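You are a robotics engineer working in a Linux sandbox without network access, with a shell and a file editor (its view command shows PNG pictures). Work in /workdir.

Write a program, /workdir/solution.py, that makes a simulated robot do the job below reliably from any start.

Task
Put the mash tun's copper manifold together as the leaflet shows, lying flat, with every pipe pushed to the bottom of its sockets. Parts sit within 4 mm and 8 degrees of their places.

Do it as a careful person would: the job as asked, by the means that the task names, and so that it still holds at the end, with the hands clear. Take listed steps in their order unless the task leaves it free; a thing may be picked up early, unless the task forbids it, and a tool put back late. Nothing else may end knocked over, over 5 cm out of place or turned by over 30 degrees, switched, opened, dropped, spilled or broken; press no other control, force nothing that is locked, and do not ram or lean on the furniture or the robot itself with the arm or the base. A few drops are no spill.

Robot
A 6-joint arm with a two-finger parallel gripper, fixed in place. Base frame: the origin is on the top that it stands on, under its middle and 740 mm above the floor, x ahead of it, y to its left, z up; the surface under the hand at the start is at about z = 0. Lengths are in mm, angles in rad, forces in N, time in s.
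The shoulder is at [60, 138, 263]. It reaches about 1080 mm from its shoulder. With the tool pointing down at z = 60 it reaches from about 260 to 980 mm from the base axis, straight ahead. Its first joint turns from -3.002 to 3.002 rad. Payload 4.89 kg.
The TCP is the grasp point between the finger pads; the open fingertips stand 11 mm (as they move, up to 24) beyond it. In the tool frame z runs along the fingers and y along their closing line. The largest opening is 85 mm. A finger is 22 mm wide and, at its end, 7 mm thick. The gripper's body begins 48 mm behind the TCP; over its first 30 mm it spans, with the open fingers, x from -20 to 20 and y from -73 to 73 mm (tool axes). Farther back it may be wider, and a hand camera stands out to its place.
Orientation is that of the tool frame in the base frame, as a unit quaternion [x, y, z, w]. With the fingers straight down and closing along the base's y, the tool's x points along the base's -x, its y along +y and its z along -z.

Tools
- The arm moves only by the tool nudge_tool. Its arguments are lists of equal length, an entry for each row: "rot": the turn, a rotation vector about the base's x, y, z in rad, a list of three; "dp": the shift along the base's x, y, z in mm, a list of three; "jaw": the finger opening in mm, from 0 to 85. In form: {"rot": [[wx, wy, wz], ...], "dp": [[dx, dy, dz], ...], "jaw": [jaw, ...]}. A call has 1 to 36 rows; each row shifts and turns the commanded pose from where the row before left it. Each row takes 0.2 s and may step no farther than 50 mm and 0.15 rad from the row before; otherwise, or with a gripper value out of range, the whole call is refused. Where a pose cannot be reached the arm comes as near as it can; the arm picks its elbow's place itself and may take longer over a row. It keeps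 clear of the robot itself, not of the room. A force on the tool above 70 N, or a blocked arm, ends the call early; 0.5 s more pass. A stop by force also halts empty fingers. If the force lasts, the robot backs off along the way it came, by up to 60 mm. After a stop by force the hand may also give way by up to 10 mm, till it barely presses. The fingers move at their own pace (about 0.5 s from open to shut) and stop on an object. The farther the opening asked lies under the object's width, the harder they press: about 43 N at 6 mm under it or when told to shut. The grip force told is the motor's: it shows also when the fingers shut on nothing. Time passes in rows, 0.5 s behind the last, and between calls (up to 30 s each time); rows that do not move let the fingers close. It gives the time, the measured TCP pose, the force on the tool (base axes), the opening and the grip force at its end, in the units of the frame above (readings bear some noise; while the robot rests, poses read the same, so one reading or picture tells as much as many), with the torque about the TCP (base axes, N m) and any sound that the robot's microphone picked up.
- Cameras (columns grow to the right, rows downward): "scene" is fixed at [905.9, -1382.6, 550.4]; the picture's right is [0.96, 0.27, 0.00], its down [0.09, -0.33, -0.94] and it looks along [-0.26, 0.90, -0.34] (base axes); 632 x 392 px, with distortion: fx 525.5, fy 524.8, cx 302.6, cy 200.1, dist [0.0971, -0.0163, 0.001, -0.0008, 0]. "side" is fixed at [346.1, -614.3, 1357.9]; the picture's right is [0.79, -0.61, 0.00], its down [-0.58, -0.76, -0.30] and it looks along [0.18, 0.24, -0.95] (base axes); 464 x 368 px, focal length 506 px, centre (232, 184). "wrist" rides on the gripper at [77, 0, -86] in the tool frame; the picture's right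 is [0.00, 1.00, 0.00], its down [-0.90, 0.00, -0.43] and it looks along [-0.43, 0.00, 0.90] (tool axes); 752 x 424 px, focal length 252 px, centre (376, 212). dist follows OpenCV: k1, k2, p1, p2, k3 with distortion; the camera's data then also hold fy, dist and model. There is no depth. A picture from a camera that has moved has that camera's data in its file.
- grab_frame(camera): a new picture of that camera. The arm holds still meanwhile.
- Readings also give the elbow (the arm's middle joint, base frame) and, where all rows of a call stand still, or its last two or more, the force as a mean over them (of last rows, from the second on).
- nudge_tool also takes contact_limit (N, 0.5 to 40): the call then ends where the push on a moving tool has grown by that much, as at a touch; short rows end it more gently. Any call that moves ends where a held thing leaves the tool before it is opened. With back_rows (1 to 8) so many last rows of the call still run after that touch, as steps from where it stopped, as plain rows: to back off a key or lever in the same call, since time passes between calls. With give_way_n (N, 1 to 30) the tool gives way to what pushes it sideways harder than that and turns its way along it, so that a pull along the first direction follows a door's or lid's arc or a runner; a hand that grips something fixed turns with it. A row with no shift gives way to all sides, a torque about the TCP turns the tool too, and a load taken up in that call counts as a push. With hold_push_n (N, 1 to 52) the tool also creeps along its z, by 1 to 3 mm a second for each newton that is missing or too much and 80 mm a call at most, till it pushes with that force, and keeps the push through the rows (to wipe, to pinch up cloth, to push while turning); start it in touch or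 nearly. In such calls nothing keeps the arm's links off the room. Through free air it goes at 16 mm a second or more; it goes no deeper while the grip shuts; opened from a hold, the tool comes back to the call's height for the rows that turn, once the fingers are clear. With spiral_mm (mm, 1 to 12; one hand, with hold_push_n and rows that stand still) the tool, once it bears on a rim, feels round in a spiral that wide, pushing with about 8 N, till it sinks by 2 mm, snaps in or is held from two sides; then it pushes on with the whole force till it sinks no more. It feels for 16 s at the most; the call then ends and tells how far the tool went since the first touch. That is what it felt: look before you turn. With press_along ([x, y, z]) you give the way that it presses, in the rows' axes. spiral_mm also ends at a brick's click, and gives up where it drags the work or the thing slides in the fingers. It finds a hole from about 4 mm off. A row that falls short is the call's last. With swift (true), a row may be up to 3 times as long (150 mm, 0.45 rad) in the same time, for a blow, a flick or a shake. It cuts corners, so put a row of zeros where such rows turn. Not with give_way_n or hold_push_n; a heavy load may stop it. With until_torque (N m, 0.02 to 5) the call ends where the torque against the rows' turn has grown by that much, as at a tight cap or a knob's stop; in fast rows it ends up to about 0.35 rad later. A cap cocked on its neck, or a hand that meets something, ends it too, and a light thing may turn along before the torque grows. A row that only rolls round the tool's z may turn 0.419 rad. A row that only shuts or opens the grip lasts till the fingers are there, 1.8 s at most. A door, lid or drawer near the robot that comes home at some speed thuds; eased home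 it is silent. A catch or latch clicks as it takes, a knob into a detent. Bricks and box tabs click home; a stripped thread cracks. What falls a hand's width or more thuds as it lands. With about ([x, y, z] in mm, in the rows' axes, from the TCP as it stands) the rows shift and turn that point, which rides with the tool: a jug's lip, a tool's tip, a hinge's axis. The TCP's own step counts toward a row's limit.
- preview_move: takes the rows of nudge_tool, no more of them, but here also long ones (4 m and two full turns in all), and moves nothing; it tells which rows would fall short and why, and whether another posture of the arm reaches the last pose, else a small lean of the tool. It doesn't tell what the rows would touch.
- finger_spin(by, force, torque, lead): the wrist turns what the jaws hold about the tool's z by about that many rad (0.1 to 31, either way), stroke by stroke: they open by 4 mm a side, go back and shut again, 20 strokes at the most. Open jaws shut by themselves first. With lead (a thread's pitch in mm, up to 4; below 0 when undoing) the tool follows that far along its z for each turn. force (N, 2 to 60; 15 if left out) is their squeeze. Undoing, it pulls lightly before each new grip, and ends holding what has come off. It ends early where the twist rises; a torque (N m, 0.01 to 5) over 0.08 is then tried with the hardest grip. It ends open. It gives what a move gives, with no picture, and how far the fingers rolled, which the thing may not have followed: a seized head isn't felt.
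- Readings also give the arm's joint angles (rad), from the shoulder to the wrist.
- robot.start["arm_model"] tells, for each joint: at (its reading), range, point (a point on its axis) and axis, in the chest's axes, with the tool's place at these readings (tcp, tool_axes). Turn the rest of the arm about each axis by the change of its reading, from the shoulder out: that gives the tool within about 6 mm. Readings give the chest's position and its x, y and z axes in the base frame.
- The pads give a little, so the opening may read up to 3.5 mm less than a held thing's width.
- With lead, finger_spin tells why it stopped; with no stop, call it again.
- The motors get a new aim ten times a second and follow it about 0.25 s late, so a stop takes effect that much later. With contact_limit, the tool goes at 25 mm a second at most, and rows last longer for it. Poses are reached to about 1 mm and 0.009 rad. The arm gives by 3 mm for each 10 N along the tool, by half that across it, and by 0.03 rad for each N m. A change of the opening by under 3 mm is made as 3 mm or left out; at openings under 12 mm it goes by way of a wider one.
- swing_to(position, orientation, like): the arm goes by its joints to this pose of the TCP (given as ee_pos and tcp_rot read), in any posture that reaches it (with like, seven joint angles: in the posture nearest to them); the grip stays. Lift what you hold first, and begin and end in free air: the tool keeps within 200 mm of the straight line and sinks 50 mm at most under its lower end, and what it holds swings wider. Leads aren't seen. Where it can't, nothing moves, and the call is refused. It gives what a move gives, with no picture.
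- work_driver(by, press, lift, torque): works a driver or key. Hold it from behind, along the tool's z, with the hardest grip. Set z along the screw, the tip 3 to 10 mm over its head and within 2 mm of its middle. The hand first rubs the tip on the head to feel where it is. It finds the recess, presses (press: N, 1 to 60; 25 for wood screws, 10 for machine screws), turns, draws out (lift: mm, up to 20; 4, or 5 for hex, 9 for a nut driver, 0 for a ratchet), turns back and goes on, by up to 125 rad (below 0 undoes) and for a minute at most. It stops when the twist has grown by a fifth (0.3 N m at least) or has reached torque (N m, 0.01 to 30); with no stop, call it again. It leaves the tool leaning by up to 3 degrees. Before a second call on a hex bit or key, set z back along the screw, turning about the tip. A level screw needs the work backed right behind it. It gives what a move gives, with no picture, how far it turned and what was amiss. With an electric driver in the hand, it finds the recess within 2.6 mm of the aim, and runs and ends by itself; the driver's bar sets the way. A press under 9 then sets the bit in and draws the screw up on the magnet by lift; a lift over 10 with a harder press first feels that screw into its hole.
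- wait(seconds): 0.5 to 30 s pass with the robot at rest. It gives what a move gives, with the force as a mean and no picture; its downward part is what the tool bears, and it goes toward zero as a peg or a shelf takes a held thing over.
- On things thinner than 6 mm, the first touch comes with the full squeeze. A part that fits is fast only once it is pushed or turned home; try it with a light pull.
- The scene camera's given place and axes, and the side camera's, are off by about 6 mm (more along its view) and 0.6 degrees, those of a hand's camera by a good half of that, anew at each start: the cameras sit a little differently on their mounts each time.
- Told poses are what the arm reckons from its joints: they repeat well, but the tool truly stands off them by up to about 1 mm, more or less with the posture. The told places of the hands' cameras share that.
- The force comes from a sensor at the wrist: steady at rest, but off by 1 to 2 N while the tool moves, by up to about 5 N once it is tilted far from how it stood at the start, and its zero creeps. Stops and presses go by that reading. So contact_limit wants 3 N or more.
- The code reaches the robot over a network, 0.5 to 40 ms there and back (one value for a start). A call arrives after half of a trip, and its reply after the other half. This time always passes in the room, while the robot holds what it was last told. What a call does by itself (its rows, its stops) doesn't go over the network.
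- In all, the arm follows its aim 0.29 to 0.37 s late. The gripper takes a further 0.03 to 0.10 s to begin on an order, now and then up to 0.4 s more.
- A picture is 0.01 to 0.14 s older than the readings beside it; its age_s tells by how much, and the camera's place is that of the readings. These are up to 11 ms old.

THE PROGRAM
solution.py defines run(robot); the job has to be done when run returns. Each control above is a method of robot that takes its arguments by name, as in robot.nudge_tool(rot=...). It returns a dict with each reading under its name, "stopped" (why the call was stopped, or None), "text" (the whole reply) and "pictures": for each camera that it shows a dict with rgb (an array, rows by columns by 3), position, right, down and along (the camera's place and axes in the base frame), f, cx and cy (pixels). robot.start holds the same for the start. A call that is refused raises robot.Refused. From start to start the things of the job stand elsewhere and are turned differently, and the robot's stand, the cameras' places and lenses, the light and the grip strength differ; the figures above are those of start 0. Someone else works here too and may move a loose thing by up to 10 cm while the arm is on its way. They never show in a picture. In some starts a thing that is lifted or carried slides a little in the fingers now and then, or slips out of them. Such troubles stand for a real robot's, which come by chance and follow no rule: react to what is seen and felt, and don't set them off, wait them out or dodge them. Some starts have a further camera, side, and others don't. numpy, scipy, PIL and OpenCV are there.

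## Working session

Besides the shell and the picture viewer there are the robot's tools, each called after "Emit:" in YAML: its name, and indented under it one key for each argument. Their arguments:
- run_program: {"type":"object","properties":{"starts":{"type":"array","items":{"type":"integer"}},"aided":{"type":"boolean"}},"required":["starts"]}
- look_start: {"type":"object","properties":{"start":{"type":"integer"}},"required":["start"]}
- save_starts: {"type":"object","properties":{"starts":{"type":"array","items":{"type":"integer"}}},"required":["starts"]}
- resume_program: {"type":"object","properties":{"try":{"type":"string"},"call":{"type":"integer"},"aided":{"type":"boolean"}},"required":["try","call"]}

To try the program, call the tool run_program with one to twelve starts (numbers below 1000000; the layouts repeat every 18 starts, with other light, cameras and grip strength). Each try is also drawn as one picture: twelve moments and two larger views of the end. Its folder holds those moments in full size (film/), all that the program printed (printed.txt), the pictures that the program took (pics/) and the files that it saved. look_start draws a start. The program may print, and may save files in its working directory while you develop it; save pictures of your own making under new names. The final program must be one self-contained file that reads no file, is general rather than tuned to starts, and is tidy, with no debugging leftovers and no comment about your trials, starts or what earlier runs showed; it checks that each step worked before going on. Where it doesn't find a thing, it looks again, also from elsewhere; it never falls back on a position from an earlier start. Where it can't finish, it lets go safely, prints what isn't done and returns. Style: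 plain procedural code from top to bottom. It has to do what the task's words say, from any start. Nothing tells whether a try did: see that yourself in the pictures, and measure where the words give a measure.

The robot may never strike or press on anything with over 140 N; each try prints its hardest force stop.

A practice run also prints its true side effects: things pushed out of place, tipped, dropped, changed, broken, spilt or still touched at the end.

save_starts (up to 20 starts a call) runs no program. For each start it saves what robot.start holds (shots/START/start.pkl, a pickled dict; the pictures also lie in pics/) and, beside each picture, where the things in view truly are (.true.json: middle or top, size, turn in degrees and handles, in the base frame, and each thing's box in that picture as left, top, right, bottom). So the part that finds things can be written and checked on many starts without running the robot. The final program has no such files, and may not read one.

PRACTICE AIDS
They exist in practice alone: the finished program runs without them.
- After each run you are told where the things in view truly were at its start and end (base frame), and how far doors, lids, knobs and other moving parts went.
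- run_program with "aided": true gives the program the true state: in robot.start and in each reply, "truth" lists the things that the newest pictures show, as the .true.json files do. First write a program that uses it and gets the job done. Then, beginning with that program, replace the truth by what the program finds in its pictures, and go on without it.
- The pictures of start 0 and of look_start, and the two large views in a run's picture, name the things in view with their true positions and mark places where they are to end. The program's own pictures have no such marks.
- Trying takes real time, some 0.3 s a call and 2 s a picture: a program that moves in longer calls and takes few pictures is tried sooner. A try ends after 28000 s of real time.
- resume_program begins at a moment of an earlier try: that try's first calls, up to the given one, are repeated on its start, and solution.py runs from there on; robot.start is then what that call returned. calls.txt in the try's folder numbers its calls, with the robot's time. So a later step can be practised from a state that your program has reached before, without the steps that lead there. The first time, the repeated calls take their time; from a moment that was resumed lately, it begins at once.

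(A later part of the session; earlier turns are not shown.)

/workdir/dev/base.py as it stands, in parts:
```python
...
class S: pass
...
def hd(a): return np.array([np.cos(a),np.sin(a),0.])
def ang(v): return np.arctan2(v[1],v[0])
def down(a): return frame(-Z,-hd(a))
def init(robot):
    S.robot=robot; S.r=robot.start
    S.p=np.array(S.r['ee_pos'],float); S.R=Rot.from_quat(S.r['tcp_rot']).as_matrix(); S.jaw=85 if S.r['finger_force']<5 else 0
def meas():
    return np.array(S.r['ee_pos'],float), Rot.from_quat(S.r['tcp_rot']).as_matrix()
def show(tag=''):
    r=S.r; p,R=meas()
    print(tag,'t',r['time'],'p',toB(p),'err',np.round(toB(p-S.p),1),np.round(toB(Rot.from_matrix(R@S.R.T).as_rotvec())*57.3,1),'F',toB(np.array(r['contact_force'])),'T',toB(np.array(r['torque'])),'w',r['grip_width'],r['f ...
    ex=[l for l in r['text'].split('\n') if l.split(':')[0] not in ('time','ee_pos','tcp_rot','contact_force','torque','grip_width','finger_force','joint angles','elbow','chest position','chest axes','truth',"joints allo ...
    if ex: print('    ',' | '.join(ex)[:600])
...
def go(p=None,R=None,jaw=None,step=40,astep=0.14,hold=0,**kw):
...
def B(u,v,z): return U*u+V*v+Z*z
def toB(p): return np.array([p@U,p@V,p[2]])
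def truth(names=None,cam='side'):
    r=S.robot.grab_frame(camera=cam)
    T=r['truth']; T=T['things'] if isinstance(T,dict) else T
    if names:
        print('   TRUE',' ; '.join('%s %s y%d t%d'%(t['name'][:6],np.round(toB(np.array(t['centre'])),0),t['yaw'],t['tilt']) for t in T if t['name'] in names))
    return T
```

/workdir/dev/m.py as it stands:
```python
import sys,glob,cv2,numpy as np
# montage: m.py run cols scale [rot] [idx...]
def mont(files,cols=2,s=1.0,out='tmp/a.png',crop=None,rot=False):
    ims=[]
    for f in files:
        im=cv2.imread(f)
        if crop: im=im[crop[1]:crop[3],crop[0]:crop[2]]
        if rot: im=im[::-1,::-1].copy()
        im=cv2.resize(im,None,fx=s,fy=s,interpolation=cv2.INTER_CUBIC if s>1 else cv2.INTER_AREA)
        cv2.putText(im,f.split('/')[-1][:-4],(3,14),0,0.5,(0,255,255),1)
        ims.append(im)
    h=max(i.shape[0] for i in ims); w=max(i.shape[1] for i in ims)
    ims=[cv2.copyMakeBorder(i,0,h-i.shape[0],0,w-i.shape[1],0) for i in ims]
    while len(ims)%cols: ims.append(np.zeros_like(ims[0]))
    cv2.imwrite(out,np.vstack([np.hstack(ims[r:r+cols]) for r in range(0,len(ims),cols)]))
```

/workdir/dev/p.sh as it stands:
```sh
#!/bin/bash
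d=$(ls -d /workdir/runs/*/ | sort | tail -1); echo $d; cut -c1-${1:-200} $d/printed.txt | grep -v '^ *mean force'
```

```bash
cd /workdir; dev/p.sh | sed 's/; short  \[800. 354.*//' | head -28
```

```text
/workdir/runs/006_start0/
 t 0.0 p [217.93 408.42 289.5 ] err [0. 0. 0.] [0. 0. 0.] F [0. 0. 0.] T [0. 0. 0.] w 85.2 0.0 stop None
tee t 9.6 p [739.35 219.2   28.6 ] err [ 0.4  0.7 -0.4] [0.2 0.2 0. ] F [-0.21 -0.07 -0.2 ] T [0.08 0.06 0.01] w 42.4 42.6 stop None
down t 14.8 p [504.38 259.15  28.4 ] err [0. 0. 0.] [ 0.1 -0.1  0.1] F [-0.35  0.21  0.6 ] T [-0.01 -0.06  0.03] w 42.4 43.0 stop stopped in row 1: the force on the tool changed by as much as was aske
     stopped in row 1: the force on the tool changed by as much as was asked; the commanded pose now lies on the row's line, as far along as the tool got
edge t 16.8 p [500.14 258.59  30.4 ] err [0. 0. 0.] [ 0.2 -0.2  0.1] F [ 1.06 -0.21 -1.1 ] T [ 0.08  0.01 -0.01] w 42.4 42.4 stop stopped in row 1: the force on the tool changed by as much as was aske
     stopped in row 1: the force on the tool changed by as much as was asked; the commanded pose now lies on the row's line, as far along as the tool got
   TRUE four-w [501. 259.  22.] y134 t0 ; short  [800. 305.  17.] y45 t90 
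grip t 23.9 p [800.66 305.26  34.2 ] err [ 1.   0.5 -0.8] [0.  0.  0.1] F [-0.92 -0.21 -0.2 ] T [ 0.02 -0.08  0.  ] w 21.6 43.0 stop None
   TRUE four-w [501. 259.  22.] y134 t0 ; short  [800. 305.  83.] y45 t90 
front t 28.0 p [566.75 250.67  30.1 ] err [ 0.7  0.4 -0.9] [ 0.  -0.1  0.1] F [-0.64 -0.07  0.2 ] T [ 0.01 -0.06  0.01] w 21.6 42.7 stop None
   TRUE four-w [501. 259.  22.] y134 t0 ; short  [566. 251.  14.] y45 t90 
push t 29.7 p [564.7  250.46  30.  ] err [ 0.7  0.2 -1. ] [ 0.  -0.1  0.1] F [-0.07  0.35 -0.8 ] T [-0.04  0.01  0.  ] w 21.6 42.6 stop None
   TRUE four-w [501. 259.  22.] y134 t0 ; short  [564. 250.  13.] y45 t90 
push t 31.5 p [562.57 250.17  29.8 ] err [ 0.6 -0.1 -1.2] [0.  0.  0.1] F [-0.49  0.64 -1.  ] T [-0.07 -0.06  0.  ] w 21.6 42.8 stop None
   TRUE four-w [501. 259.  22.] y134 t0 ; short  [563. 250.  13.] y45 t90 
push t 33.2 p [560.59 250.32  30.3 ] err [ 0.6  0.  -0.7] [ 0.  -0.1  0.1] F [-0.    0.85 -0.4 ] T [-0.11  0.01  0.  ] w 21.6 43.2 stop None
   TRUE four-w [501. 259.  22.] y134 t0 ; short  [560. 250.  14.] y45 t90 
push t 34.9 p [558.4 250.1  29.8] err [ 0.4 -0.2 -1.2] [ 0.  -0.1  0.1] F [-0.07  0.64 -1.2 ] T [-0.08  0.01  0.01] w 21.6 43.0 stop None
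   TRUE four-w [501. 259.  22.] y134 t0 ; short  [558. 250.  13.] y45 t90 
push t 36.6 p [556.35 250.03  29.9 ] err [ 0.4 -0.3 -1.1] [ 0.  -0.1  0.1] F [ 0.21  0.21 -0.4 ] T [-0.01  0.05  0.01] w 21.6 42.6 stop None
   TRUE four-w [501. 259.  22.] y135 t0 ; short  [556. 250.  13.] y45 t90 
push t 38.4 p [553.95 250.32  30.1 ] err [-0.1  0.  -0.9] [ 0.  -0.1  0.1] F [-0.21  0.78 -1.6 ] T [-0.11 -0.03 -0.02] w 21.6 43.0 stop None
   TRUE four-w [501. 259.  22.] y134 t0 ; short  [554. 250.  13.] y45 t90 
push t 40.1 p [551.9  249.96  29.7 ] err [-0.1 -0.3 -1.3] [ 0.  -0.1  0.1] F [-0.07  0.78 -1.1 ] T [-0.08  0.02 -0.01] w 21.6 42.7 stop None
   TRUE four-w [500. 260.  22.] y135 t0 ; short  [552. 250.  13.] y45 t90 
push t 41.8 p [549.63 250.1   29.9 ] err [-0.4 -0.2 -1.1] [ 0.  -0.1  0.1] F [-0.42  0.71 -1.6 ] T [-0.08 -0.05 -0.01] w 21.6 42.2 stop None
   TRUE four-w [501. 259.  22.] y134 t0 ; short  [549. 250.  13.] y45 t90 
```

```bash
cd /workdir; sed 's/; short  \[800. 354.*//' runs/006_start0/printed.txt | cut -c1-110 | sed -n 28,50p;  python3 -c "
import sys; sys.path.insert(0,'dev')
from m import *
f=sorted(glob.glob('runs/006_start0/pics/*wrist.png')); print(len(f))
mont([f[i] for i in (1,4,8,10,12,17,19,20)],4,2,crop=(270,100,480,424))
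"
```

```text
   TRUE four-w [501. 259.  22.] y135 t0 ; short  [556. 250.  13.] y45 t90 
push t 38.4 p [553.95 250.32  30.1 ] err [-0.1  0.  -0.9] [ 0.  -0.1  0.1] F [-0.21  0.78 -1.6 ] T [-0.11 -0.0
     mean force: [0.48, 0.71, -1.88]
   TRUE four-w [501. 259.  22.] y134 t0 ; short  [554. 250.  13.] y45 t90 
push t 40.1 p [551.9  249.96  29.7 ] err [-0.1 -0.3 -1.3] [ 0.  -0.1  0.1] F [-0.07  0.78 -1.1 ] T [-0.08  0.0
     mean force: [0.51, 0.64, -0.99]
   TRUE four-w [500. 260.  22.] y135 t0 ; short  [552. 250.  13.] y45 t90 
push t 41.8 p [549.63 250.1   29.9 ] err [-0.4 -0.2 -1.1] [ 0.  -0.1  0.1] F [-0.42  0.71 -1.6 ] T [-0.08 -0.0
     mean force: [0.47, 0.44, -1.46]
   TRUE four-w [501. 259.  22.] y134 t0 ; short  [549. 250.  13.] y45 t90 
push t 43.6 p [547.44 250.32  29.6 ] err [-0.6  0.  -1.4] [ 0.  -0.1  0.1] F [ 0.07  1.2  -0.7 ] T [-0.15  0.0
     mean force: [0.6, 0.64, -0.77]
   TRUE four-w [500. 260.  22.] y135 t0 ; short  [547. 250.  13.] y45 t90 
push t 45.3 p [545.25 250.25  30.  ] err [-0.7 -0.1 -1. ] [ 0.  -0.1  0.1] F [-0.64 -0.21 -1.4 ] T [ 0.08 -0.1
     mean force: [-0.46, 0.45, -1.48]
   TRUE four-w [501. 259.  22.] y135 t0 ; short  [544. 250.  14.] y45 t90 
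push t 47.0 p [543.13 250.25  29.7 ] err [-0.9 -0.1 -1.3] [ 0.  -0.1  0.1] F [-0.85 -0.42 -0.7 ] T [ 0.08 -0.1
     mean force: [-0.62, 0.2, -0.88]
   TRUE four-w [500. 260.  22.] y135 t0 ; short  [543. 250.  13.] y45 t90 
push t 48.8 p [542.35 250.17  30.8 ] err [ 0.4 -0.1 -0.2] [ 0.1 -0.5  0.1] F [ 3.04  0.07 -0.8 ] T [ 0.11 -0.1
     mean force: [2.1, -2.07, -1.03]
   TRUE four-w [499. 259.  22.] y135 t1 ; short  [542. 250.  14.] y43 t90 
push t 50.5 p [541.79 250.46  31.4 ] err [1.8 0.2 0.4] [ 0.1 -0.7  0.2] F [ 8.27 -1.34 -0.9 ] T [ 0.08 -0.19  
21
```

View /workdir/tmp/a.png

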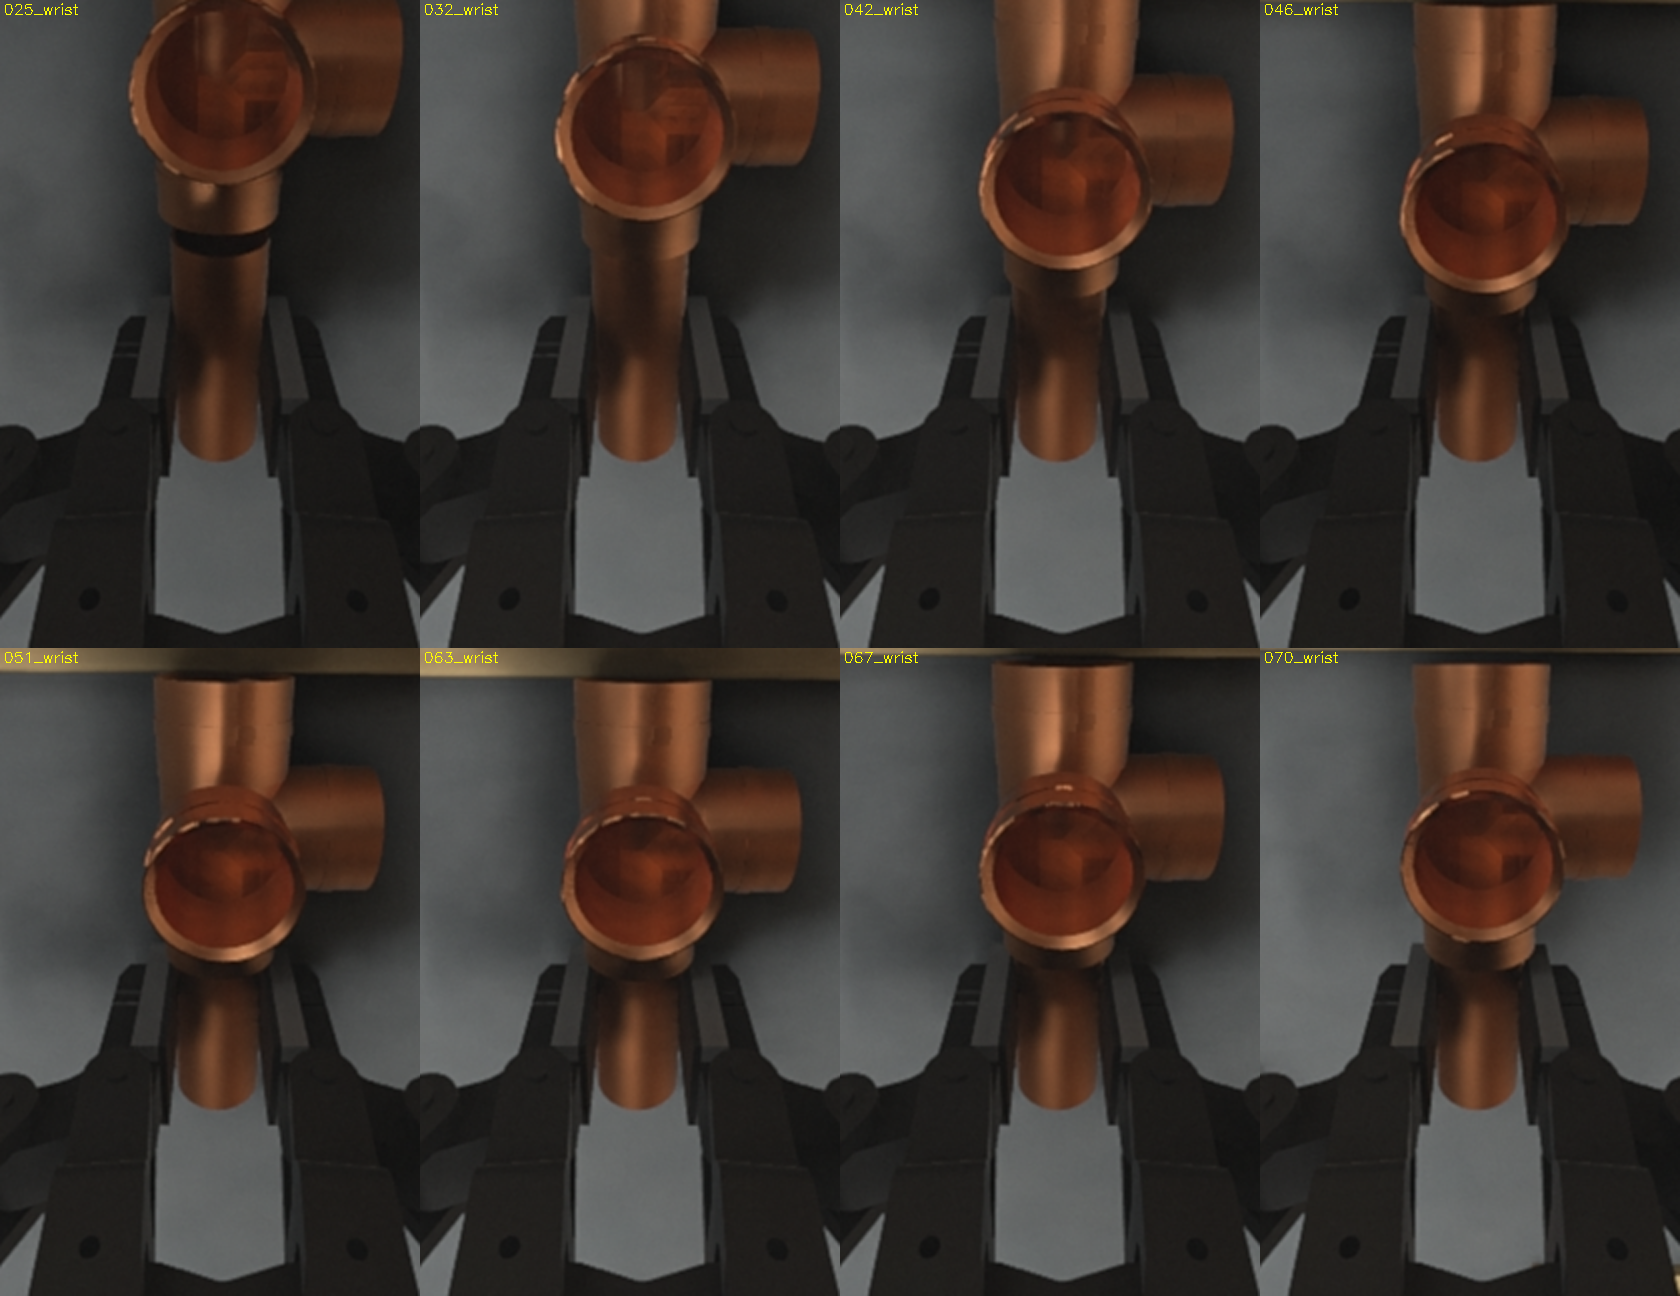

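```bash
cd /workdir; cat > dev/e1.py <<'EOF'
def run(robot):
    init(robot); show()
    N=('four-way tee','short pipe','riser pipe')
    c=np.array([677,-368,0.])
    go(B(500,200,250),down(0),jaw=65)
    go(c+Z*100); go(c+Z*29); go(jaw=0)
    go(c+Z*80); go(B(504,250+8.5,80),down(ang(U))); go(B(504,258.5,31)); go(B(504,258.5,25),contact_limit=4)
    go(S.p+Z*1.5)
    go(S.p-U*10,contact_limit=5)
    go(jaw=65); go(S.p+Z*80); truth(N)
    go(B(799.7,304.8,150),down(ang(U)),jaw=45); go(B(799.7+3,304.8,35)); go(jaw=0)
    go(B(799.7,304.8,100))
    go(B(569,250.3,100)); go(B(569,250.3,31)); 
    for x in (546,543,540,537,533):
        go(B(x,250.3,31),step=2,hold=2); show('push'); truth(N,'wrist')
        go(B(556,250.3,31),step=2,hold=2); show('pull'); truth(N,'wrist')
    go(B(545,250.3,31),step=2,hold=2); go(jaw=40); go(S.p+Z*200); truth(N)
    go(B(891.7,354.3,220),jaw=50); go(B(891.7,354.3,110)); go(jaw=0); show('riser'); go(S.p+Z*100); 
    go(B(500.5,250.3,210)); go(B(500.5,250.3,151)); truth(N,'wrist')
    for z in (140,130,122,118,115,112,108,104,112,120,126,135,150):
        go(B(500.5,250.3,z),step=2,hold=2); show('riser'); truth(N,'wrist')
EOF
cat dev/base.py dev/e1.py > solution.py
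```

```text
(no output)
```

Emit:
run_program:
  starts: [0]
  aided: true

```text
start 0: the program ran to its end; ended at 98 s after 76 calls; force stops 0; side effects: mf riser is still touched; picture: runs/007_start0/film.png
truly, at the start (base frame, mm): four-way tee middle [677.0, -368.0, 22.0], turned -180.0 degrees; drilled pipe middle [450.0, -37.0, 17.0], turned -45.0 degrees; stop end middle [364.0, -123.0, 19.0], turned -45.0 degrees; drilled pipe middle [485.0, -72.0, 17.0], turned -45.0 degrees; stop end middle [400.0, -159.0, 19.0], turned -45.0 degrees; drilled pipe middle [521.0, -108.0, 17.0], turned -45.0 degrees; stop end middle [435.0, -194.0, 19.0], turned -45.0 degrees; short pipe middle [781.0, -350.0, 17.0], turned 45.0 degrees; elbow middle [558.0, -347.0, 13.0], turned -70.0 degrees; short pipe middle [816.0, -315.0, 17.0], turned 45.0 degrees; elbow middle [711.0, -476.0, 13.0], turned 51.0 degrees; riser pipe middle [881.0, -380.0, 59.0], turned -45.0 degrees; hose tail middle [945.0, -312.0, 26.0], turned 83.0 degrees; fluted roller middle [344.0, 145.0, 23.0], turned -135.0 degrees; grist tray middle [309.0, -9.0, 20.0], turned -45.0 degrees; crank middle [241.0, 63.0, 11.0], turned 45.0 degrees
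truly, at the end (base frame, mm): four-way tee middle [537.0, -170.0, 22.0], turned 135.0 degrees; drilled pipe middle [450.0, -37.0, 17.0], turned -45.0 degrees; stop end middle [364.0, -123.0, 19.0], turned -45.0 degrees; drilled pipe middle [485.0, -72.0, 17.0], turned -45.0 degrees; stop end middle [400.0, -159.0, 19.0], turned -45.0 degrees; drilled pipe middle [521.0, -108.0, 17.0], turned -45.0 degrees; stop end middle [435.0, -194.0, 19.0], turned -45.0 degrees; short pipe middle [561.0, -207.0, 12.0], turned 61.0 degrees; elbow middle [558.0, -347.0, 13.0], turned -70.0 degrees; short pipe middle [816.0, -315.0, 17.0], turned 45.0 degrees; elbow middle [711.0, -476.0, 13.0], turned 51.0 degrees; riser pipe middle [530.0, -175.0, 112.0], turned -45.0 degrees; hose tail middle [945.0, -312.0, 26.0], turned 83.0 degrees; leaflet middle [767.0, -59.0, 133.0], turned -43.0 degrees; grist tray middle [309.0, -9.0, 20.0], turned -45.0 degrees; fluted roller middle [344.0, 145.0, 23.0], turned -135.0 degrees
-0.6 -0.3] F [-3.46 -1.2  30.1 ] T [-0.03 -0.04  0.01] w 22.0 43.0 stop None
     mean force: [-3.14, 1.53, 30.14]
   TRUE four-w [500. 260.  22.] y135 t0 ; short  [543. 250.  12.] y61 t92 ; short  [800. 354.  17.] y45 t90 ; riser  [501. 251.  78.] y-45 t1
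riser t 85.5 p [502.47 251.16 121.3 ] err [ 2.   0.9 13.3] [-0.1 -0.6 -0.3] F [-4.1  -0.85 30.8 ] T [-0.13 -0.08  0.  ] w 22.0 42.7 stop None
     mean force: [-3.5, 2.38, 30.63]
   TRUE four-w [501. 259.  22.] y135 t0 ; short  [543. 250.  12.] y61 t92 ; short  [800. 354.  17.] y45 t90 ; riser  [501. 251.  78.] y-45 t1
riser t 87.1 p [502.19 251.31 116.2 ] err [ 1.7  1.  12.2] [-0.  -0.5 -0.3] F [-2.76 -2.33 27.3 ] T [ 0.04 -0.05  0.01] w 22.0 42.9 stop None
     mean force: [-3.33, 0.47, 27.13]
   TRUE four-w [501. 259.  22.] y135 t0 ; short  [543. 250.  12.] y61 t92 ; short  [800. 354.  17.] y45 t90 ; riser  [501. 251.  77.] y-45 t1
riser t 89.0 p [501.83 250.95 116.3 ] err [1.3 0.7 4.3] [ 0.1 -0.6 -0.3] F [-0.   -0.28  7.1 ] T [ 0.1  -0.35  0.01] w 22.0 42.4 stop None
     mean force: [0.02, -0.47, 7.36]
   TRUE four-w [500. 260.  22.] y135 t0 ; short  [543. 250.  12.] y61 t92 ; short  [800. 354.  17.] y45 t90 ; riser  [501. 251.  78.] y-45 t0
riser t 90.9 p [500.7  251.09 120.7 ] err [0.2 0.8 0.7] [ 0.  -0.4 -0.3] F [ 1.84  0.14 -1.3 ] T [-0.03 -0.13 -0.01] w 22.0 42.0 stop None
     mean force: [1.26, -1.13, -1.44]
   TRUE four-w [500. 260.  22.] y135 t2 ; short  [543. 250.  14.] y54 t91 ; short  [800. 354.  17.] y45 t90 ; riser  [499. 252.  82.] y-45 t1
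riser t 92.7 p [501.06 251.02 126.4 ] err [0.6 0.7 0.4] [-0.  -0.3 -0.3] F [ 0.57  0.   -1.  ] T [ 0.   -0.21 -0.01] w 22.0 42.5 stop None
     mean force: [0.61, -0.58, -0.85]
   TRUE four-w [500. 260.  22.] y135 t1 ; short  [543. 250.  13.] y59 t92 ; short  [800. 354.  17.] y45 t90 ; riser  [500. 251.  88.] y-45 t1
riser t 94.8 p [500.21 250.6  136.  ] err [-0.3  0.3  1. ] [ 0.  -0.1 -0.3] F [-0.71 -0.42 -0.4 ] T [ 0.06 -0.08 -0.01] w 22.0 42.2 stop None
     mean force: [-0.45, 0.1, -0.69]
   TRUE four-w [500. 260.  22.] y135 t0 ; short  [543. 250.  12.] y61 t92 ; short  [800. 354.  17.] y45 t90 ; riser  [499. 251.  97.] y-45 t1
riser t 97.5 p [500.35 251.02 150.8 ] err [-0.2  0.7  0.8] [ 0.  -0.1 -0.3] F [-0.78 -0.49 -0.4 ] T [ 0.08 -0.11  0.  ] w 22.0 42.6 stop None
     mean force: [-0.77, -0.02, -0.34]
   TRUE four-w [500. 260.  22.] y135 t0 ; short  [543. 250.  12.] y61 t92 ; short  [800. 354.  17.] y45 t90 ; riser  [499. 251. 112.] y-45 t1
```

```bash
cd /workdir; dev/p.sh | sed 's/; short  \[800. 354.  17.\] y45 t90//; s/ T \[.*//' | head -42
```

```text
/workdir/runs/007_start0/
 t 0.0 p [217.93 408.42 289.5 ] err [0. 0. 0.] [0. 0. 0.] F [0. 0. 0.]
   TRUE four-w [500. 260.  22.] y136 t0 ; short  [800. 305.  17.] y45 t90  ; riser  [892. 354.  59.] y-45 t0
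push t 29.9 p [545.53 250.25  31.6 ] err [-0.5 -0.1  0.6] [ 0.   0.  -0.3] F [-0.49  0.49 -0.7 ]
   TRUE four-w [500. 260.  22.] y135 t0 ; short  [543. 250.  13.] y45 t90  ; riser  [892. 354.  59.] y-45 t0
pull t 32.2 p [555.22 250.6   31.5 ] err [-0.8  0.3  0.5] [ 0.   0.  -0.3] F [-0.85 -0.28  0.  ]
   TRUE four-w [500. 260.  22.] y135 t0 ; short  [552. 250.  13.] y45 t90  ; riser  [892. 354.  59.] y-45 t0
push t 34.8 p [544.97 250.39  32.2 ] err [2.  0.1 1.2] [ 0.  -0.4 -0.2] F [ 5.3  -0.07 -1.2 ]
   TRUE four-w [499. 259.  22.] y135 t0 ; short  [542. 250.  13.] y39 t90  ; riser  [892. 354.  59.] y-45 t0
pull t 37.3 p [555.5  249.89  31.4 ] err [-0.5 -0.4  0.4] [ 0.   0.  -0.3] F [-0.92 -0.21 -0.4 ]
   TRUE four-w [501. 259.  22.] y135 t0 ; short  [552. 250.  13.] y45 t90  ; riser  [892. 354.  59.] y-45 t0
push t 40.2 p [544.47 250.03  33.8 ] err [ 4.5 -0.3  2.8] [ 0.2 -1.3 -0.3] F [16.05  0.92 -0.9 ]
   TRUE four-w [499. 259.  23.] y135 t2 ; short  [542. 250.  15.] y28 t89  ; riser  [892. 354.  59.] y-45 t0
pull t 43.1 p [555.36 250.46  31.5 ] err [-0.6  0.2  0.5] [ 0.   0.  -0.3] F [-0.64  0.49 -0.9 ]
   TRUE four-w [501. 259.  22.] y135 t0 ; short  [552. 251.  13.] y45 t90  ; riser  [892. 354.  59.] y-45 t0
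push t 46.3 p [544.05 250.03  34.6 ] err [ 7.  -0.3  3.6] [ 0.  -1.6 -0.4] F [18.38  1.7  -0.4 ]
   TRUE four-w [499. 259.  23.] y135 t3 ; short  [542. 250.  16.] y24 t88  ; riser  [892. 354.  59.] y-45 t0
pull t 49.4 p [555.08 250.32  31.4 ] err [-0.9  0.   0.4] [ 0.   0.  -0.3] F [-0.78  0.35 -0.5 ]
   TRUE four-w [501. 259.  22.] y135 t0 ; short  [552. 251.  13.] y45 t90  ; riser  [892. 354.  59.] y-45 t0
push t 52.9 p [542.78 250.17  37.3 ] err [ 9.8 -0.1  6.3] [ 0.1 -2.4 -0.4] F [28.92  0.21  1.6 ]
   TRUE four-w [499. 260.  24.] y135 t5 ; short  [541. 250.  18.] y7 t86  ; riser  [892. 354.  59.] y-45 t0
pull t 56.5 p [555.08 250.17  31.9 ] err [-0.9 -0.1  0.9] [ 0.   0.  -0.3] F [-0.78  1.2  -0.6 ]
   TRUE four-w [500. 260.  22.] y135 t0 ; short  [553. 250.  13.] y29 t89  ; riser  [892. 354.  59.] y-45 t0
   TRUE four-w [500. 260.  22.] y135 t0 ; short  [543. 250.  12.] y62 t92  ; riser  [892. 354.  59.] y-45 t0
riser t 67.6 p [891.66 353.98 111.1 ] err [-0.  -0.3  1.1] [ 0.  -0.1 -0.3] F [-0.71  0.14  0.4 ]
   TRUE four-w [500. 260.  22.] y135 t0 ; short  [543. 250.  12.] y62 t92  ; riser  [501. 250. 100.] y-45 t0
riser t 75.4 p [500.35 250.88 140.9 ] err [-0.2  0.6  0.9] [ 0.  -0.1 -0.3] F [-0.49 -0.07 -0.8 ]
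   TRUE four-w [500. 260.  22.] y135 t0 ; short  [543. 250.  12.] y62 t92  ; riser  [500. 251.  88.] y-45 t0
riser t 77.5 p [500.   250.95 130.8 ] err [-0.5  0.7  0.8] [ 0.  -0.1 -0.3] F [-0.35 -0.21  0.2 ]
   TRUE four-w [500. 260.  22.] y135 t0 ; short  [543. 250.  12.] y62 t92  ; riser  [500. 251.  78.] y-45 t0
riser t 79.4 p [500.91 251.02 130.  ] err [0.4 0.7 8. ] [ 0.  -0.1 -0.2] F [-3.89 -1.06 18.8 ]
   TRUE four-w [500. 260.  22.] y135 t0 ; short  [543. 250.  12.] y61 t92  ; riser  [501. 251.  78.] y-45 t1
riser t 81.0 p [501.34 250.74 129.7 ] err [ 0.8  0.4 11.7] [ 0.1 -0.5 -0.2] F [-4.17 -0.35 27.4 ]
   TRUE four-w [500. 260.  22.] y135 t0 ; short  [543. 250.  12.] y61 t92  ; riser  [501. 251.  77.] y-45 t1
riser t 82.5 p [502.26 250.81 127.4 ] err [ 1.8  0.5 12.4] [ 0.1 -0.5 -0.2] F [-4.17  0.49 30.  ]
   TRUE four-w [500. 260.  22.] y135 t0 ; short  [543. 250.  12.] y61 t92  ; riser  [501. 251.  78.] y-45 t1
riser t 84.0 p [501.9  251.16 125.2 ] err [ 1.4  0.9 13.2] [ 0.  -0.6 -0.3] F [-3.46 -1.2  30.1 ]
   TRUE four-w [500. 260.  22.] y135 t0 ; short  [543. 250.  12.] y61 t92  ; riser  [501. 251.  78.] y-45 t1
riser t 85.5 p [502.47 251.16 121.3 ] err [ 2.   0.9 13.3] [-0.1 -0.6 -0.3] F [-4.1  -0.85 30.8 ]
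   TRUE four-w [501. 259.  22.] y135 t0 ; short  [543. 250.  12.] y61 t92  ; riser  [501. 251.  78.] y-45 t1
riser t 87.1 p [502.19 251.31 116.2 ] err [ 1.7  1.  12.2] [-0.  -0.5 -0.3] F [-2.76 -2.33 27.3 ]
   TRUE four-w [501. 259.  22.] y135 t0 ; short  [543. 250.  12.] y61 t92  ; riser  [501. 251.  77.] y-45 t1
```

```bash
cd /workdir; grep -n "" runs/007_start0/calls.txt | sed -n 36,46p | tr '\n' ';'; cat > dev/e1.py <<'EOF'
def fine(p,R=None,n=2):
    go(p,R,step=20)
    for i in range(n):
        e=np.array(p)-meas()[0]
        if np.linalg.norm(e)<0.25: break
        go(S.p+e)
def run(robot):
    init(robot); show()
    N=('four-way tee','short pipe','elbow')
    truth(N)
    c=np.array([558,-347,0.]); a=np.radians(-70)
    # receiving arm = local +x ; grip at corner+4
    k=c+hd(a)*(-8.5+4)
    go(k+Z*200,down(a),jaw=65); go(k+Z*29); go(jaw=0); show('elbow')
    go(k+Z*80)
    # receiving arm must look along -U: heading -U is out of range, so use the other arm
    go(k+Z*29.3); go(jaw=65); go(k+Z*80)
    a=a-np.pi/2; k=c+hd(a)*(-8.5+4)
    go(k+Z*80,down(a+np.pi)); go(k+Z*29); go(jaw=0); show('elbow'); z=meas()[0][2]
    go(k+Z*80); truth(N)
    go(B(604,250.3-8.5,80),down(ang(U))); fine(B(604,250.3-8.5,z+0.1)); show('front'); truth(N,'wrist')
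    for i in range(13):
        go(S.p-U*2,step=1,hold=2); show('push'); truth(N,'wrist')
        if S.r['contact_force']@U>20: break
    go(jaw=65); go(S.p+Z*40); truth(N,'wrist')
EOF
cat dev/base.py dev/e1.py > solution.py
```

```text
36:36 52.9 s nudge_tool;37:37 53.0 s grab_frame;38:38 56.5 s nudge_tool;39:39 56.5 s grab_frame;40:40 58.8 s nudge_tool;41:41 59.9 s nudge_tool;42:42 61.6 s nudge_tool;43:43 61.6 s grab_frame;44:44 64.6 s nudge_tool;45:45 65.9 s nudge_tool;46:46 67.6 s nudge_tool;
```

```bash
cd /workdir; python3 - <<'EOF'
s=open('dev/e1.py').read()
i=s.index("    # receiving arm = local +x"); j=s.index("    a=a-np.pi/2")
s=s[:i]+s[j:]
s=s.replace("go(k+Z*80,down(a+np.pi));","go(k+Z*200,down(a+np.pi),jaw=65);")
open('dev/e1.py','w').write(s)
EOF
cat dev/base.py dev/e1.py > solution.py
```

```text
(no output)
```

Emit:
resume_program:
  try: "007_start0"
  call: 42
  aided: true

```text
start 0: the program ran to its end; ended at 100 s after 40 calls; force stops 0; side effects: none; picture: runs/008_start0/film.png
truly, at the start (base frame, mm): four-way tee middle [677.0, -368.0, 22.0], turned -180.0 degrees; drilled pipe middle [450.0, -37.0, 17.0], turned -45.0 degrees; stop end middle [364.0, -123.0, 19.0], turned -45.0 degrees; drilled pipe middle [485.0, -72.0, 17.0], turned -45.0 degrees; stop end middle [400.0, -159.0, 19.0], turned -45.0 degrees; drilled pipe middle [521.0, -108.0, 17.0], turned -45.0 degrees; stop end middle [435.0, -194.0, 19.0], turned -45.0 degrees; short pipe middle [781.0, -350.0, 17.0], turned 45.0 degrees; elbow middle [558.0, -347.0, 13.0], turned -70.0 degrees; short pipe middle [816.0, -315.0, 17.0], turned 45.0 degrees; elbow middle [711.0, -476.0, 13.0], turned 51.0 degrees; riser pipe middle [881.0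, -380.0, 59.0], turned -45.0 degrees; hose tail middle [945.0, -312.0, 26.0], turned 83.0 degrees; fluted roller middle [344.0, 145.0, 23.0], turned -135.0 degrees; grist tray middle [309.0, -9.0, 20.0], turned -45.0 degrees; crank middle [241.0, 63.0, 11.0], turned 45.0 degrees
truly, at the end (base frame, mm): four-way tee middle [537.0, -170.0, 22.0], turned 135.0 degrees; drilled pipe middle [450.0, -37.0, 17.0], turned -45.0 degrees; stop end middle [364.0, -123.0, 19.0], turned -45.0 degrees; drilled pipe middle [485.0, -72.0, 17.0], turned -45.0 degrees; stop end middle [400.0, -159.0, 19.0], turned -45.0 degrees; drilled pipe middle [521.0, -108.0, 17.0], turned -45.0 degrees; stop end middle [435.0, -194.0, 19.0], turned -45.0 degrees; short pipe middle [560.0, -206.0, 13.0], turned 45.0 degrees; elbow middle [578.0, -236.0, 13.0], turned -135.0 degrees; short pipe middle [816.0, -315.0, 17.0], turned 45.0 degrees; elbow middle [711.0, -476.0, 13.0], turned 51.0 degrees; riser pipe middle [881.0, -380.0, 59.0], turned -45.0 degrees; hose tail middle [945.0, -312.0, 26.0], turned 83.0 degrees; leaflet middle [767.0, -59.0, 133.0], turned -43.0 degrees; grist tray middle [309.0, -9.0, 20.0], turned -45.0 degrees
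 42.8 42.6 stop None
     mean force: [1.06, 1.16, 0.47]
   TRUE four-w [500. 260.  22.] y135 t0 ; short  [542. 250.  13.] y44 t90 ; elbow [584. 242.  13.] y-135 t0 ; short  [800. 354.  17.] y45 t90 ; elbow [839. 166.  13.] y51 t0
push t 88.1 p [586.47 241.55  28.4 ] err [-0.5 -0.6 -0.2] [0.3 0.2 0.5] F [ 0.21  1.48 -0.3 ] T [-0.15  0.04 -0.01] w 42.8 42.8 stop None
     mean force: [1.28, 0.61, -0.27]
   TRUE four-w [500. 260.  22.] y135 t0 ; short  [542. 250.  13.] y44 t90 ; elbow [583. 242.  13.] y-135 t0 ; short  [800. 354.  17.] y45 t90 ; elbow [839. 166.  13.] y51 t0
push t 89.8 p [584.35 241.55  28.3 ] err [-0.6 -0.6 -0.3] [0.3 0.1 0.5] F [0.35 0.92 0.3 ] T [-0.08  0.01 -0.01] w 42.8 42.5 stop None
     mean force: [0.79, 0.48, 0.22]
   TRUE four-w [500. 260.  22.] y135 t0 ; short  [542. 250.  13.] y44 t90 ; elbow [580. 242.  13.] y-135 t0 ; short  [800. 354.  17.] y45 t90 ; elbow [839. 166.  13.] y51 t0
push t 91.5 p [581.95 241.55  28.4 ] err [-1.  -0.6 -0.2] [0.2 0.1 0.5] F [ 0.28  0.14 -0.4 ] T [ 0.    0.   -0.01] w 42.8 42.5 stop None
     mean force: [0.38, 0.19, -0.54]
   TRUE four-w [500. 260.  22.] y135 t0 ; short  [542. 250.  13.] y44 t90 ; elbow [578. 242.  13.] y-135 t0 ; short  [800. 354.  17.] y45 t90 ; elbow [839. 166.  13.] y51 t0
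push t 93.3 p [580.39 241.55  28.5 ] err [-0.6 -0.6 -0.1] [0.3 0.1 0.5] F [ 0.07  0.64 -0.1 ] T [-0.03  0.    0.  ] w 42.8 42.2 stop None
     mean force: [0.42, 0.06, -0.01]
   TRUE four-w [500. 260.  22.] y135 t0 ; short  [542. 250.  13.] y44 t90 ; elbow [576. 241.  13.] y-135 t0 ; short  [800. 354.  17.] y45 t90 ; elbow [839. 166.  13.] y51 t0
push t 95.0 p [579.69 241.55  28.6 ] err [ 0.7 -0.6 -0. ] [ 0.3 -0.   0.4] F [ 4.31  0.92 -0.2 ] T [-0.   -0.04 -0.09] w 42.8 42.7 stop None
     mean force: [3.75, -2.35, -0.34]
   TRUE four-w [500. 260.  22.] y135 t0 ; short  [542. 250.  13.] y44 t90 ; elbow [576. 242.  13.] y-135 t0 ; short  [800. 354.  17.] y45 t90 ; elbow [839. 166.  13.] y51 t0
push t 96.7 p [579.12 241.41  29.  ] err [ 2.1 -0.8  0.4] [ 0.  -0.1  0.1] F [10.04  0.99  0.  ] T [ 0.  -0.2 -0.1] w 42.8 42.2 stop None
     mean force: [8.08, -6.41, -0.16]
   TRUE four-w [499. 259.  22.] y135 t0 ; short  [542. 250.  13.] y43 t90 ; elbow [576. 242.  14.] y-135 t0 ; short  [800. 354.  17.] y45 t90 ; elbow [839. 166.  13.] y51 t0
   TRUE four-w [500. 260.  22.] y135 t0 ; short  [542. 250.  13.] y45 t90 ; elbow [576. 242.  13.] y-135 t0 ; short  [800. 354.  17.] y45 t90 ; elbow [839. 166.  13.] y51 t0
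```

```bash
cd /workdir; dev/p.sh | sed 's/; short  \[800. 354.  17.\] y45 t90//; s/ T \[.*//; s/; elbow  \[839.*//' | head -42; python3 -c "
import sys; sys.path.insert(0,'dev')
from m import *
f=sorted(glob.glob(sorted(glob.glob('runs/*'))[-1]+'/pics/*wrist.png')); print(len(f))
mont([f[i] for i in (1,3,5,-1)],4,2,crop=(270,50,480,374))
"
```

```text
/workdir/runs/008_start0/
 t 61.6 p [544.33 250.17 232.2 ] err [0. 0. 0.] [0. 0. 0.] F [-0.35 -0.35  0.1 ]
   TRUE four-w [500. 260.  22.] y135 t0 ; short  [543. 250.  12.] y62 t92 ; elbow [640. 149.  13.] y-70 t0  ; elbow [839. 166.  13.] y51 t0
elbow t 67.6 p [641.98 153.23  28.3 ] err [ 0.1 -0.  -0.7] [-0.1  0.2  0.3] F [-0.42 -0.14  0.3 ]
   TRUE four-w [500. 260.  22.] y135 t0 ; short  [543. 250.  12.] y62 t92 ; elbow [640. 149.  64.] y-70 t0  ; elbow [839. 166.  13.] y51 t0
front t 74.2 p [603.37 241.9   28.5 ] err [ 0.4 -0.3 -0.1] [0.2 0.2 0.5] F [-0.07 -0.07  0.1 ]
   TRUE four-w [500. 260.  22.] y135 t0 ; short  [543. 250.  12.] y62 t92 ; elbow [600. 242.  13.] y-135 t0  ; elbow [839. 166.  13.] y51 t0
push t 76.0 p [600.9  241.26  28.4 ] err [-0.1 -0.9 -0.2] [0.2 0.2 0.5] F [-0.57 -0.   -0.1 ]
   TRUE four-w [500. 260.  22.] y135 t0 ; short  [543. 250.  12.] y62 t92 ; elbow [597. 242.  13.] y-135 t0  ; elbow [839. 166.  13.] y51 t0
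push t 77.7 p [598.92 241.26  28.2 ] err [-0.1 -0.9 -0.4] [0.2 0.2 0.5] F [-0.99  0.57  0.8 ]
   TRUE four-w [500. 260.  22.] y135 t0 ; short  [543. 250.  12.] y62 t92 ; elbow [595. 241.  13.] y-135 t0  ; elbow [839. 166.  13.] y51 t0
push t 79.4 p [596.8  241.41  28.4 ] err [-0.2 -0.8 -0.2] [0.3 0.1 0.5] F [-0.35  0.49 -0.3 ]
   TRUE four-w [500. 260.  22.] y135 t0 ; short  [542. 250.  12.] y60 t92 ; elbow [593. 242.  13.] y-135 t0  ; elbow [839. 166.  13.] y51 t0
push t 81.2 p [594.82 241.26  28.3 ] err [-0.2 -0.9 -0.3] [0.2 0.1 0.5] F [-0.35  0.64 -0.4 ]
   TRUE four-w [500. 260.  22.] y135 t0 ; short  [542. 250.  13.] y48 t90 ; elbow [590. 241.  13.] y-135 t0  ; elbow [839. 166.  13.] y51 t0
push t 82.9 p [592.77 241.48  28.5 ] err [-0.2 -0.7 -0.1] [0.3 0.2 0.5] F [-0.42  0.71 -0.8 ]
   TRUE four-w [500. 260.  22.] y135 t0 ; short  [542. 250.  13.] y45 t90 ; elbow [588. 242.  13.] y-135 t0  ; elbow [839. 166.  13.] y51 t0
push t 84.6 p [590.93 241.19  28.3 ] err [-0.1 -1.  -0.3] [0.2 0.2 0.5] F [-0.64  0.78 -0.1 ]
   TRUE four-w [500. 260.  22.] y135 t0 ; short  [542. 250.  13.] y45 t90 ; elbow [587. 242.  13.] y-135 t0  ; elbow [839. 166.  13.] y51 t0
push t 86.3 p [588.38 241.34  28.4 ] err [-0.6 -0.8 -0.2] [0.2 0.2 0.5] F [-0.21  1.48  0.6 ]
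   TRUE four-w [500. 260.  22.] y135 t0 ; short  [542. 250.  13.] y44 t90 ; elbow [584. 242.  13.] y-135 t0  ; elbow [839. 166.  13.] y51 t0
push t 88.1 p [586.47 241.55  28.4 ] err [-0.5 -0.6 -0.2] [0.3 0.2 0.5] F [ 0.21  1.48 -0.3 ]
   TRUE four-w [500. 260.  22.] y135 t0 ; short  [542. 250.  13.] y44 t90 ; elbow [583. 242.  13.] y-135 t0  ; elbow [839. 166.  13.] y51 t0
push t 89.8 p [584.35 241.55  28.3 ] err [-0.6 -0.6 -0.3] [0.3 0.1 0.5] F [0.35 0.92 0.3 ]
   TRUE four-w [500. 260.  22.] y135 t0 ; short  [542. 250.  13.] y44 t90 ; elbow [580. 242.  13.] y-135 t0  ; elbow [839. 166.  13.] y51 t0
push t 91.5 p [581.95 241.55  28.4 ] err [-1.  -0.6 -0.2] [0.2 0.1 0.5] F [ 0.28  0.14 -0.4 ]
   TRUE four-w [500. 260.  22.] y135 t0 ; short  [542. 250.  13.] y44 t90 ; elbow [578. 242.  13.] y-135 t0  ; elbow [839. 166.  13.] y51 t0
push t 93.3 p [580.39 241.55  28.5 ] err [-0.6 -0.6 -0.1] [0.3 0.1 0.5] F [ 0.07  0.64 -0.1 ]
   TRUE four-w [500. 260.  22.] y135 t0 ; short  [542. 250.  13.] y44 t90 ; elbow [576. 241.  13.] y-135 t0  ; elbow [839. 166.  13.] y51 t0
push t 95.0 p [579.69 241.55  28.6 ] err [ 0.7 -0.6 -0. ] [ 0.3 -0.   0.4] F [ 4.31  0.92 -0.2 ]
   TRUE four-w [500. 260.  22.] y135 t0 ; short  [542. 250.  13.] y44 t90 ; elbow [576. 242.  13.] y-135 t0  ; elbow [839. 166.  13.] y51 t0
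push t 96.7 p [579.12 241.41  29.  ] err [ 2.1 -0.8  0.4] [ 0.  -0.1  0.1] F [10.04  0.99  0.  ]
   TRUE four-w [499. 259.  22.] y135 t0 ; short  [542. 250.  13.] y43 t90 ; elbow [576. 242.  14.] y-135 t0  ; elbow [839. 166.  13.] y51 t0
   TRUE four-w [500. 260.  22.] y135 t0 ; short  [542. 250.  13.] y45 t90 ; elbow [576. 242.  13.] y-135 t0  ; elbow [839. 166.  13.] y51 t0
15
```

View /workdir/tmp/a.png

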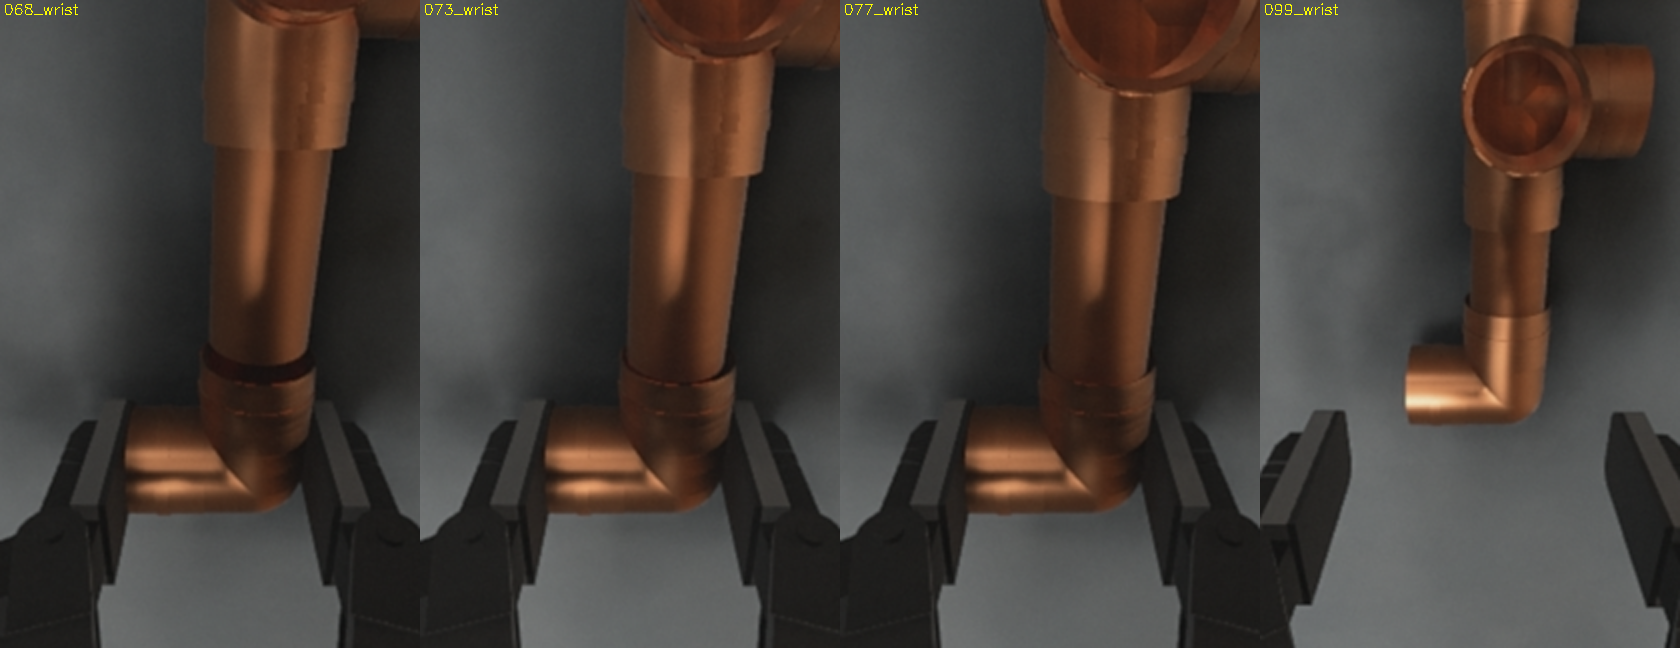

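```bash
cd /workdir; cat >> dev/base.py <<'EOF'
def fine(p,R=None,n=3):
    p=np.array(p,float)
    go(p,R,step=20)
    for i in range(n):
        e=p-meas()[0]
        if np.linalg.norm(e)<0.25: break
        go(S.p+e)
def thing(name,near=None):
    T=[t for t in S.r['truth'] if t['name']==name]
    if near is not None: T.sort(key=lambda t:np.linalg.norm(np.array(t['centre'])-near))
    return T[0]
def fmt(t): return '%s %s y%d t%d'%(t['name'][:6],np.round(toB(np.array(t['centre'])),1),t['yaw'],t['tilt'])
EOF
cat > dev/e1.py <<'EOF'
def run(robot):
    init(robot)
    c=np.array([677,-368,0.])
    go(B(500,200,250),down(0),jaw=65)
    go(c+Z*100); go(c+Z*29); go(jaw=0); z=meas()[0][2]
    go(c+Z*80); go(B(620,40+8.5,80),down(ang(U))); fine(B(620,48.5,z)); 
    go(jaw=65); go(S.p+Z*80)
    go(B(799.7,304.8,150),down(ang(U)),jaw=45); go(B(799.7+6,304.8,35)); go(jaw=0)
    go(B(799.7,304.8,100))
    go(B(700,40,100)); go(B(700,40,33)); go(B(700,40,25),contact_limit=4); show('touch'); 
    go(S.p-Z*0.5,hold=2); show('touch'); z0=meas()[0][2]
    go(S.p+Z*5); robot.grab_frame(camera='side'); go()
    for dz,dv in ((2,0),(1.5,0),(2.5,0),(1,0),(3,0),(3.5,0),(2,1),(2,-1),(2,2),(2,-2),(2,0)):
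        S.r=robot.grab_frame(camera='side')|{k:v for k,v in S.r.items() if k!='truth'}
        t=thing('four-way tee'); a=np.radians(t['yaw'])+np.pi; j=np.array(t['centre'])*[1,1,0]-hd(a+np.pi/2)*8.5
        d=hd(a); s=hd(a+np.pi/2)
        fine(j+d*(66+3)+s*dv+Z*(z0+dz),down(a)); e=meas()[0]-(j+d*69+s*dv+Z*(z0+dz))
        go(S.p-d*23,step=2,hold=1)
        S.r=robot.grab_frame(camera='side')|{k:v for k,v in S.r.items() if k!='truth'}
        t2=thing('four-way tee'); p=thing('short pipe',S.p)
        print('dz',dz,'dv',dv,'e',toB(e),'zend %.1f'%(meas()[0][2]-z0),fmt(t),'->',fmt(t2),fmt(p),'depth %.1f'%(60-(np.array(p['centre'])-t2['centre'])@hd(np.radians(t2['yaw'])+np.pi)))
        go(S.p+d*35,step=3)
EOF
cat dev/base.py dev/e1.py > solution.py
```

```text
(no output)
```

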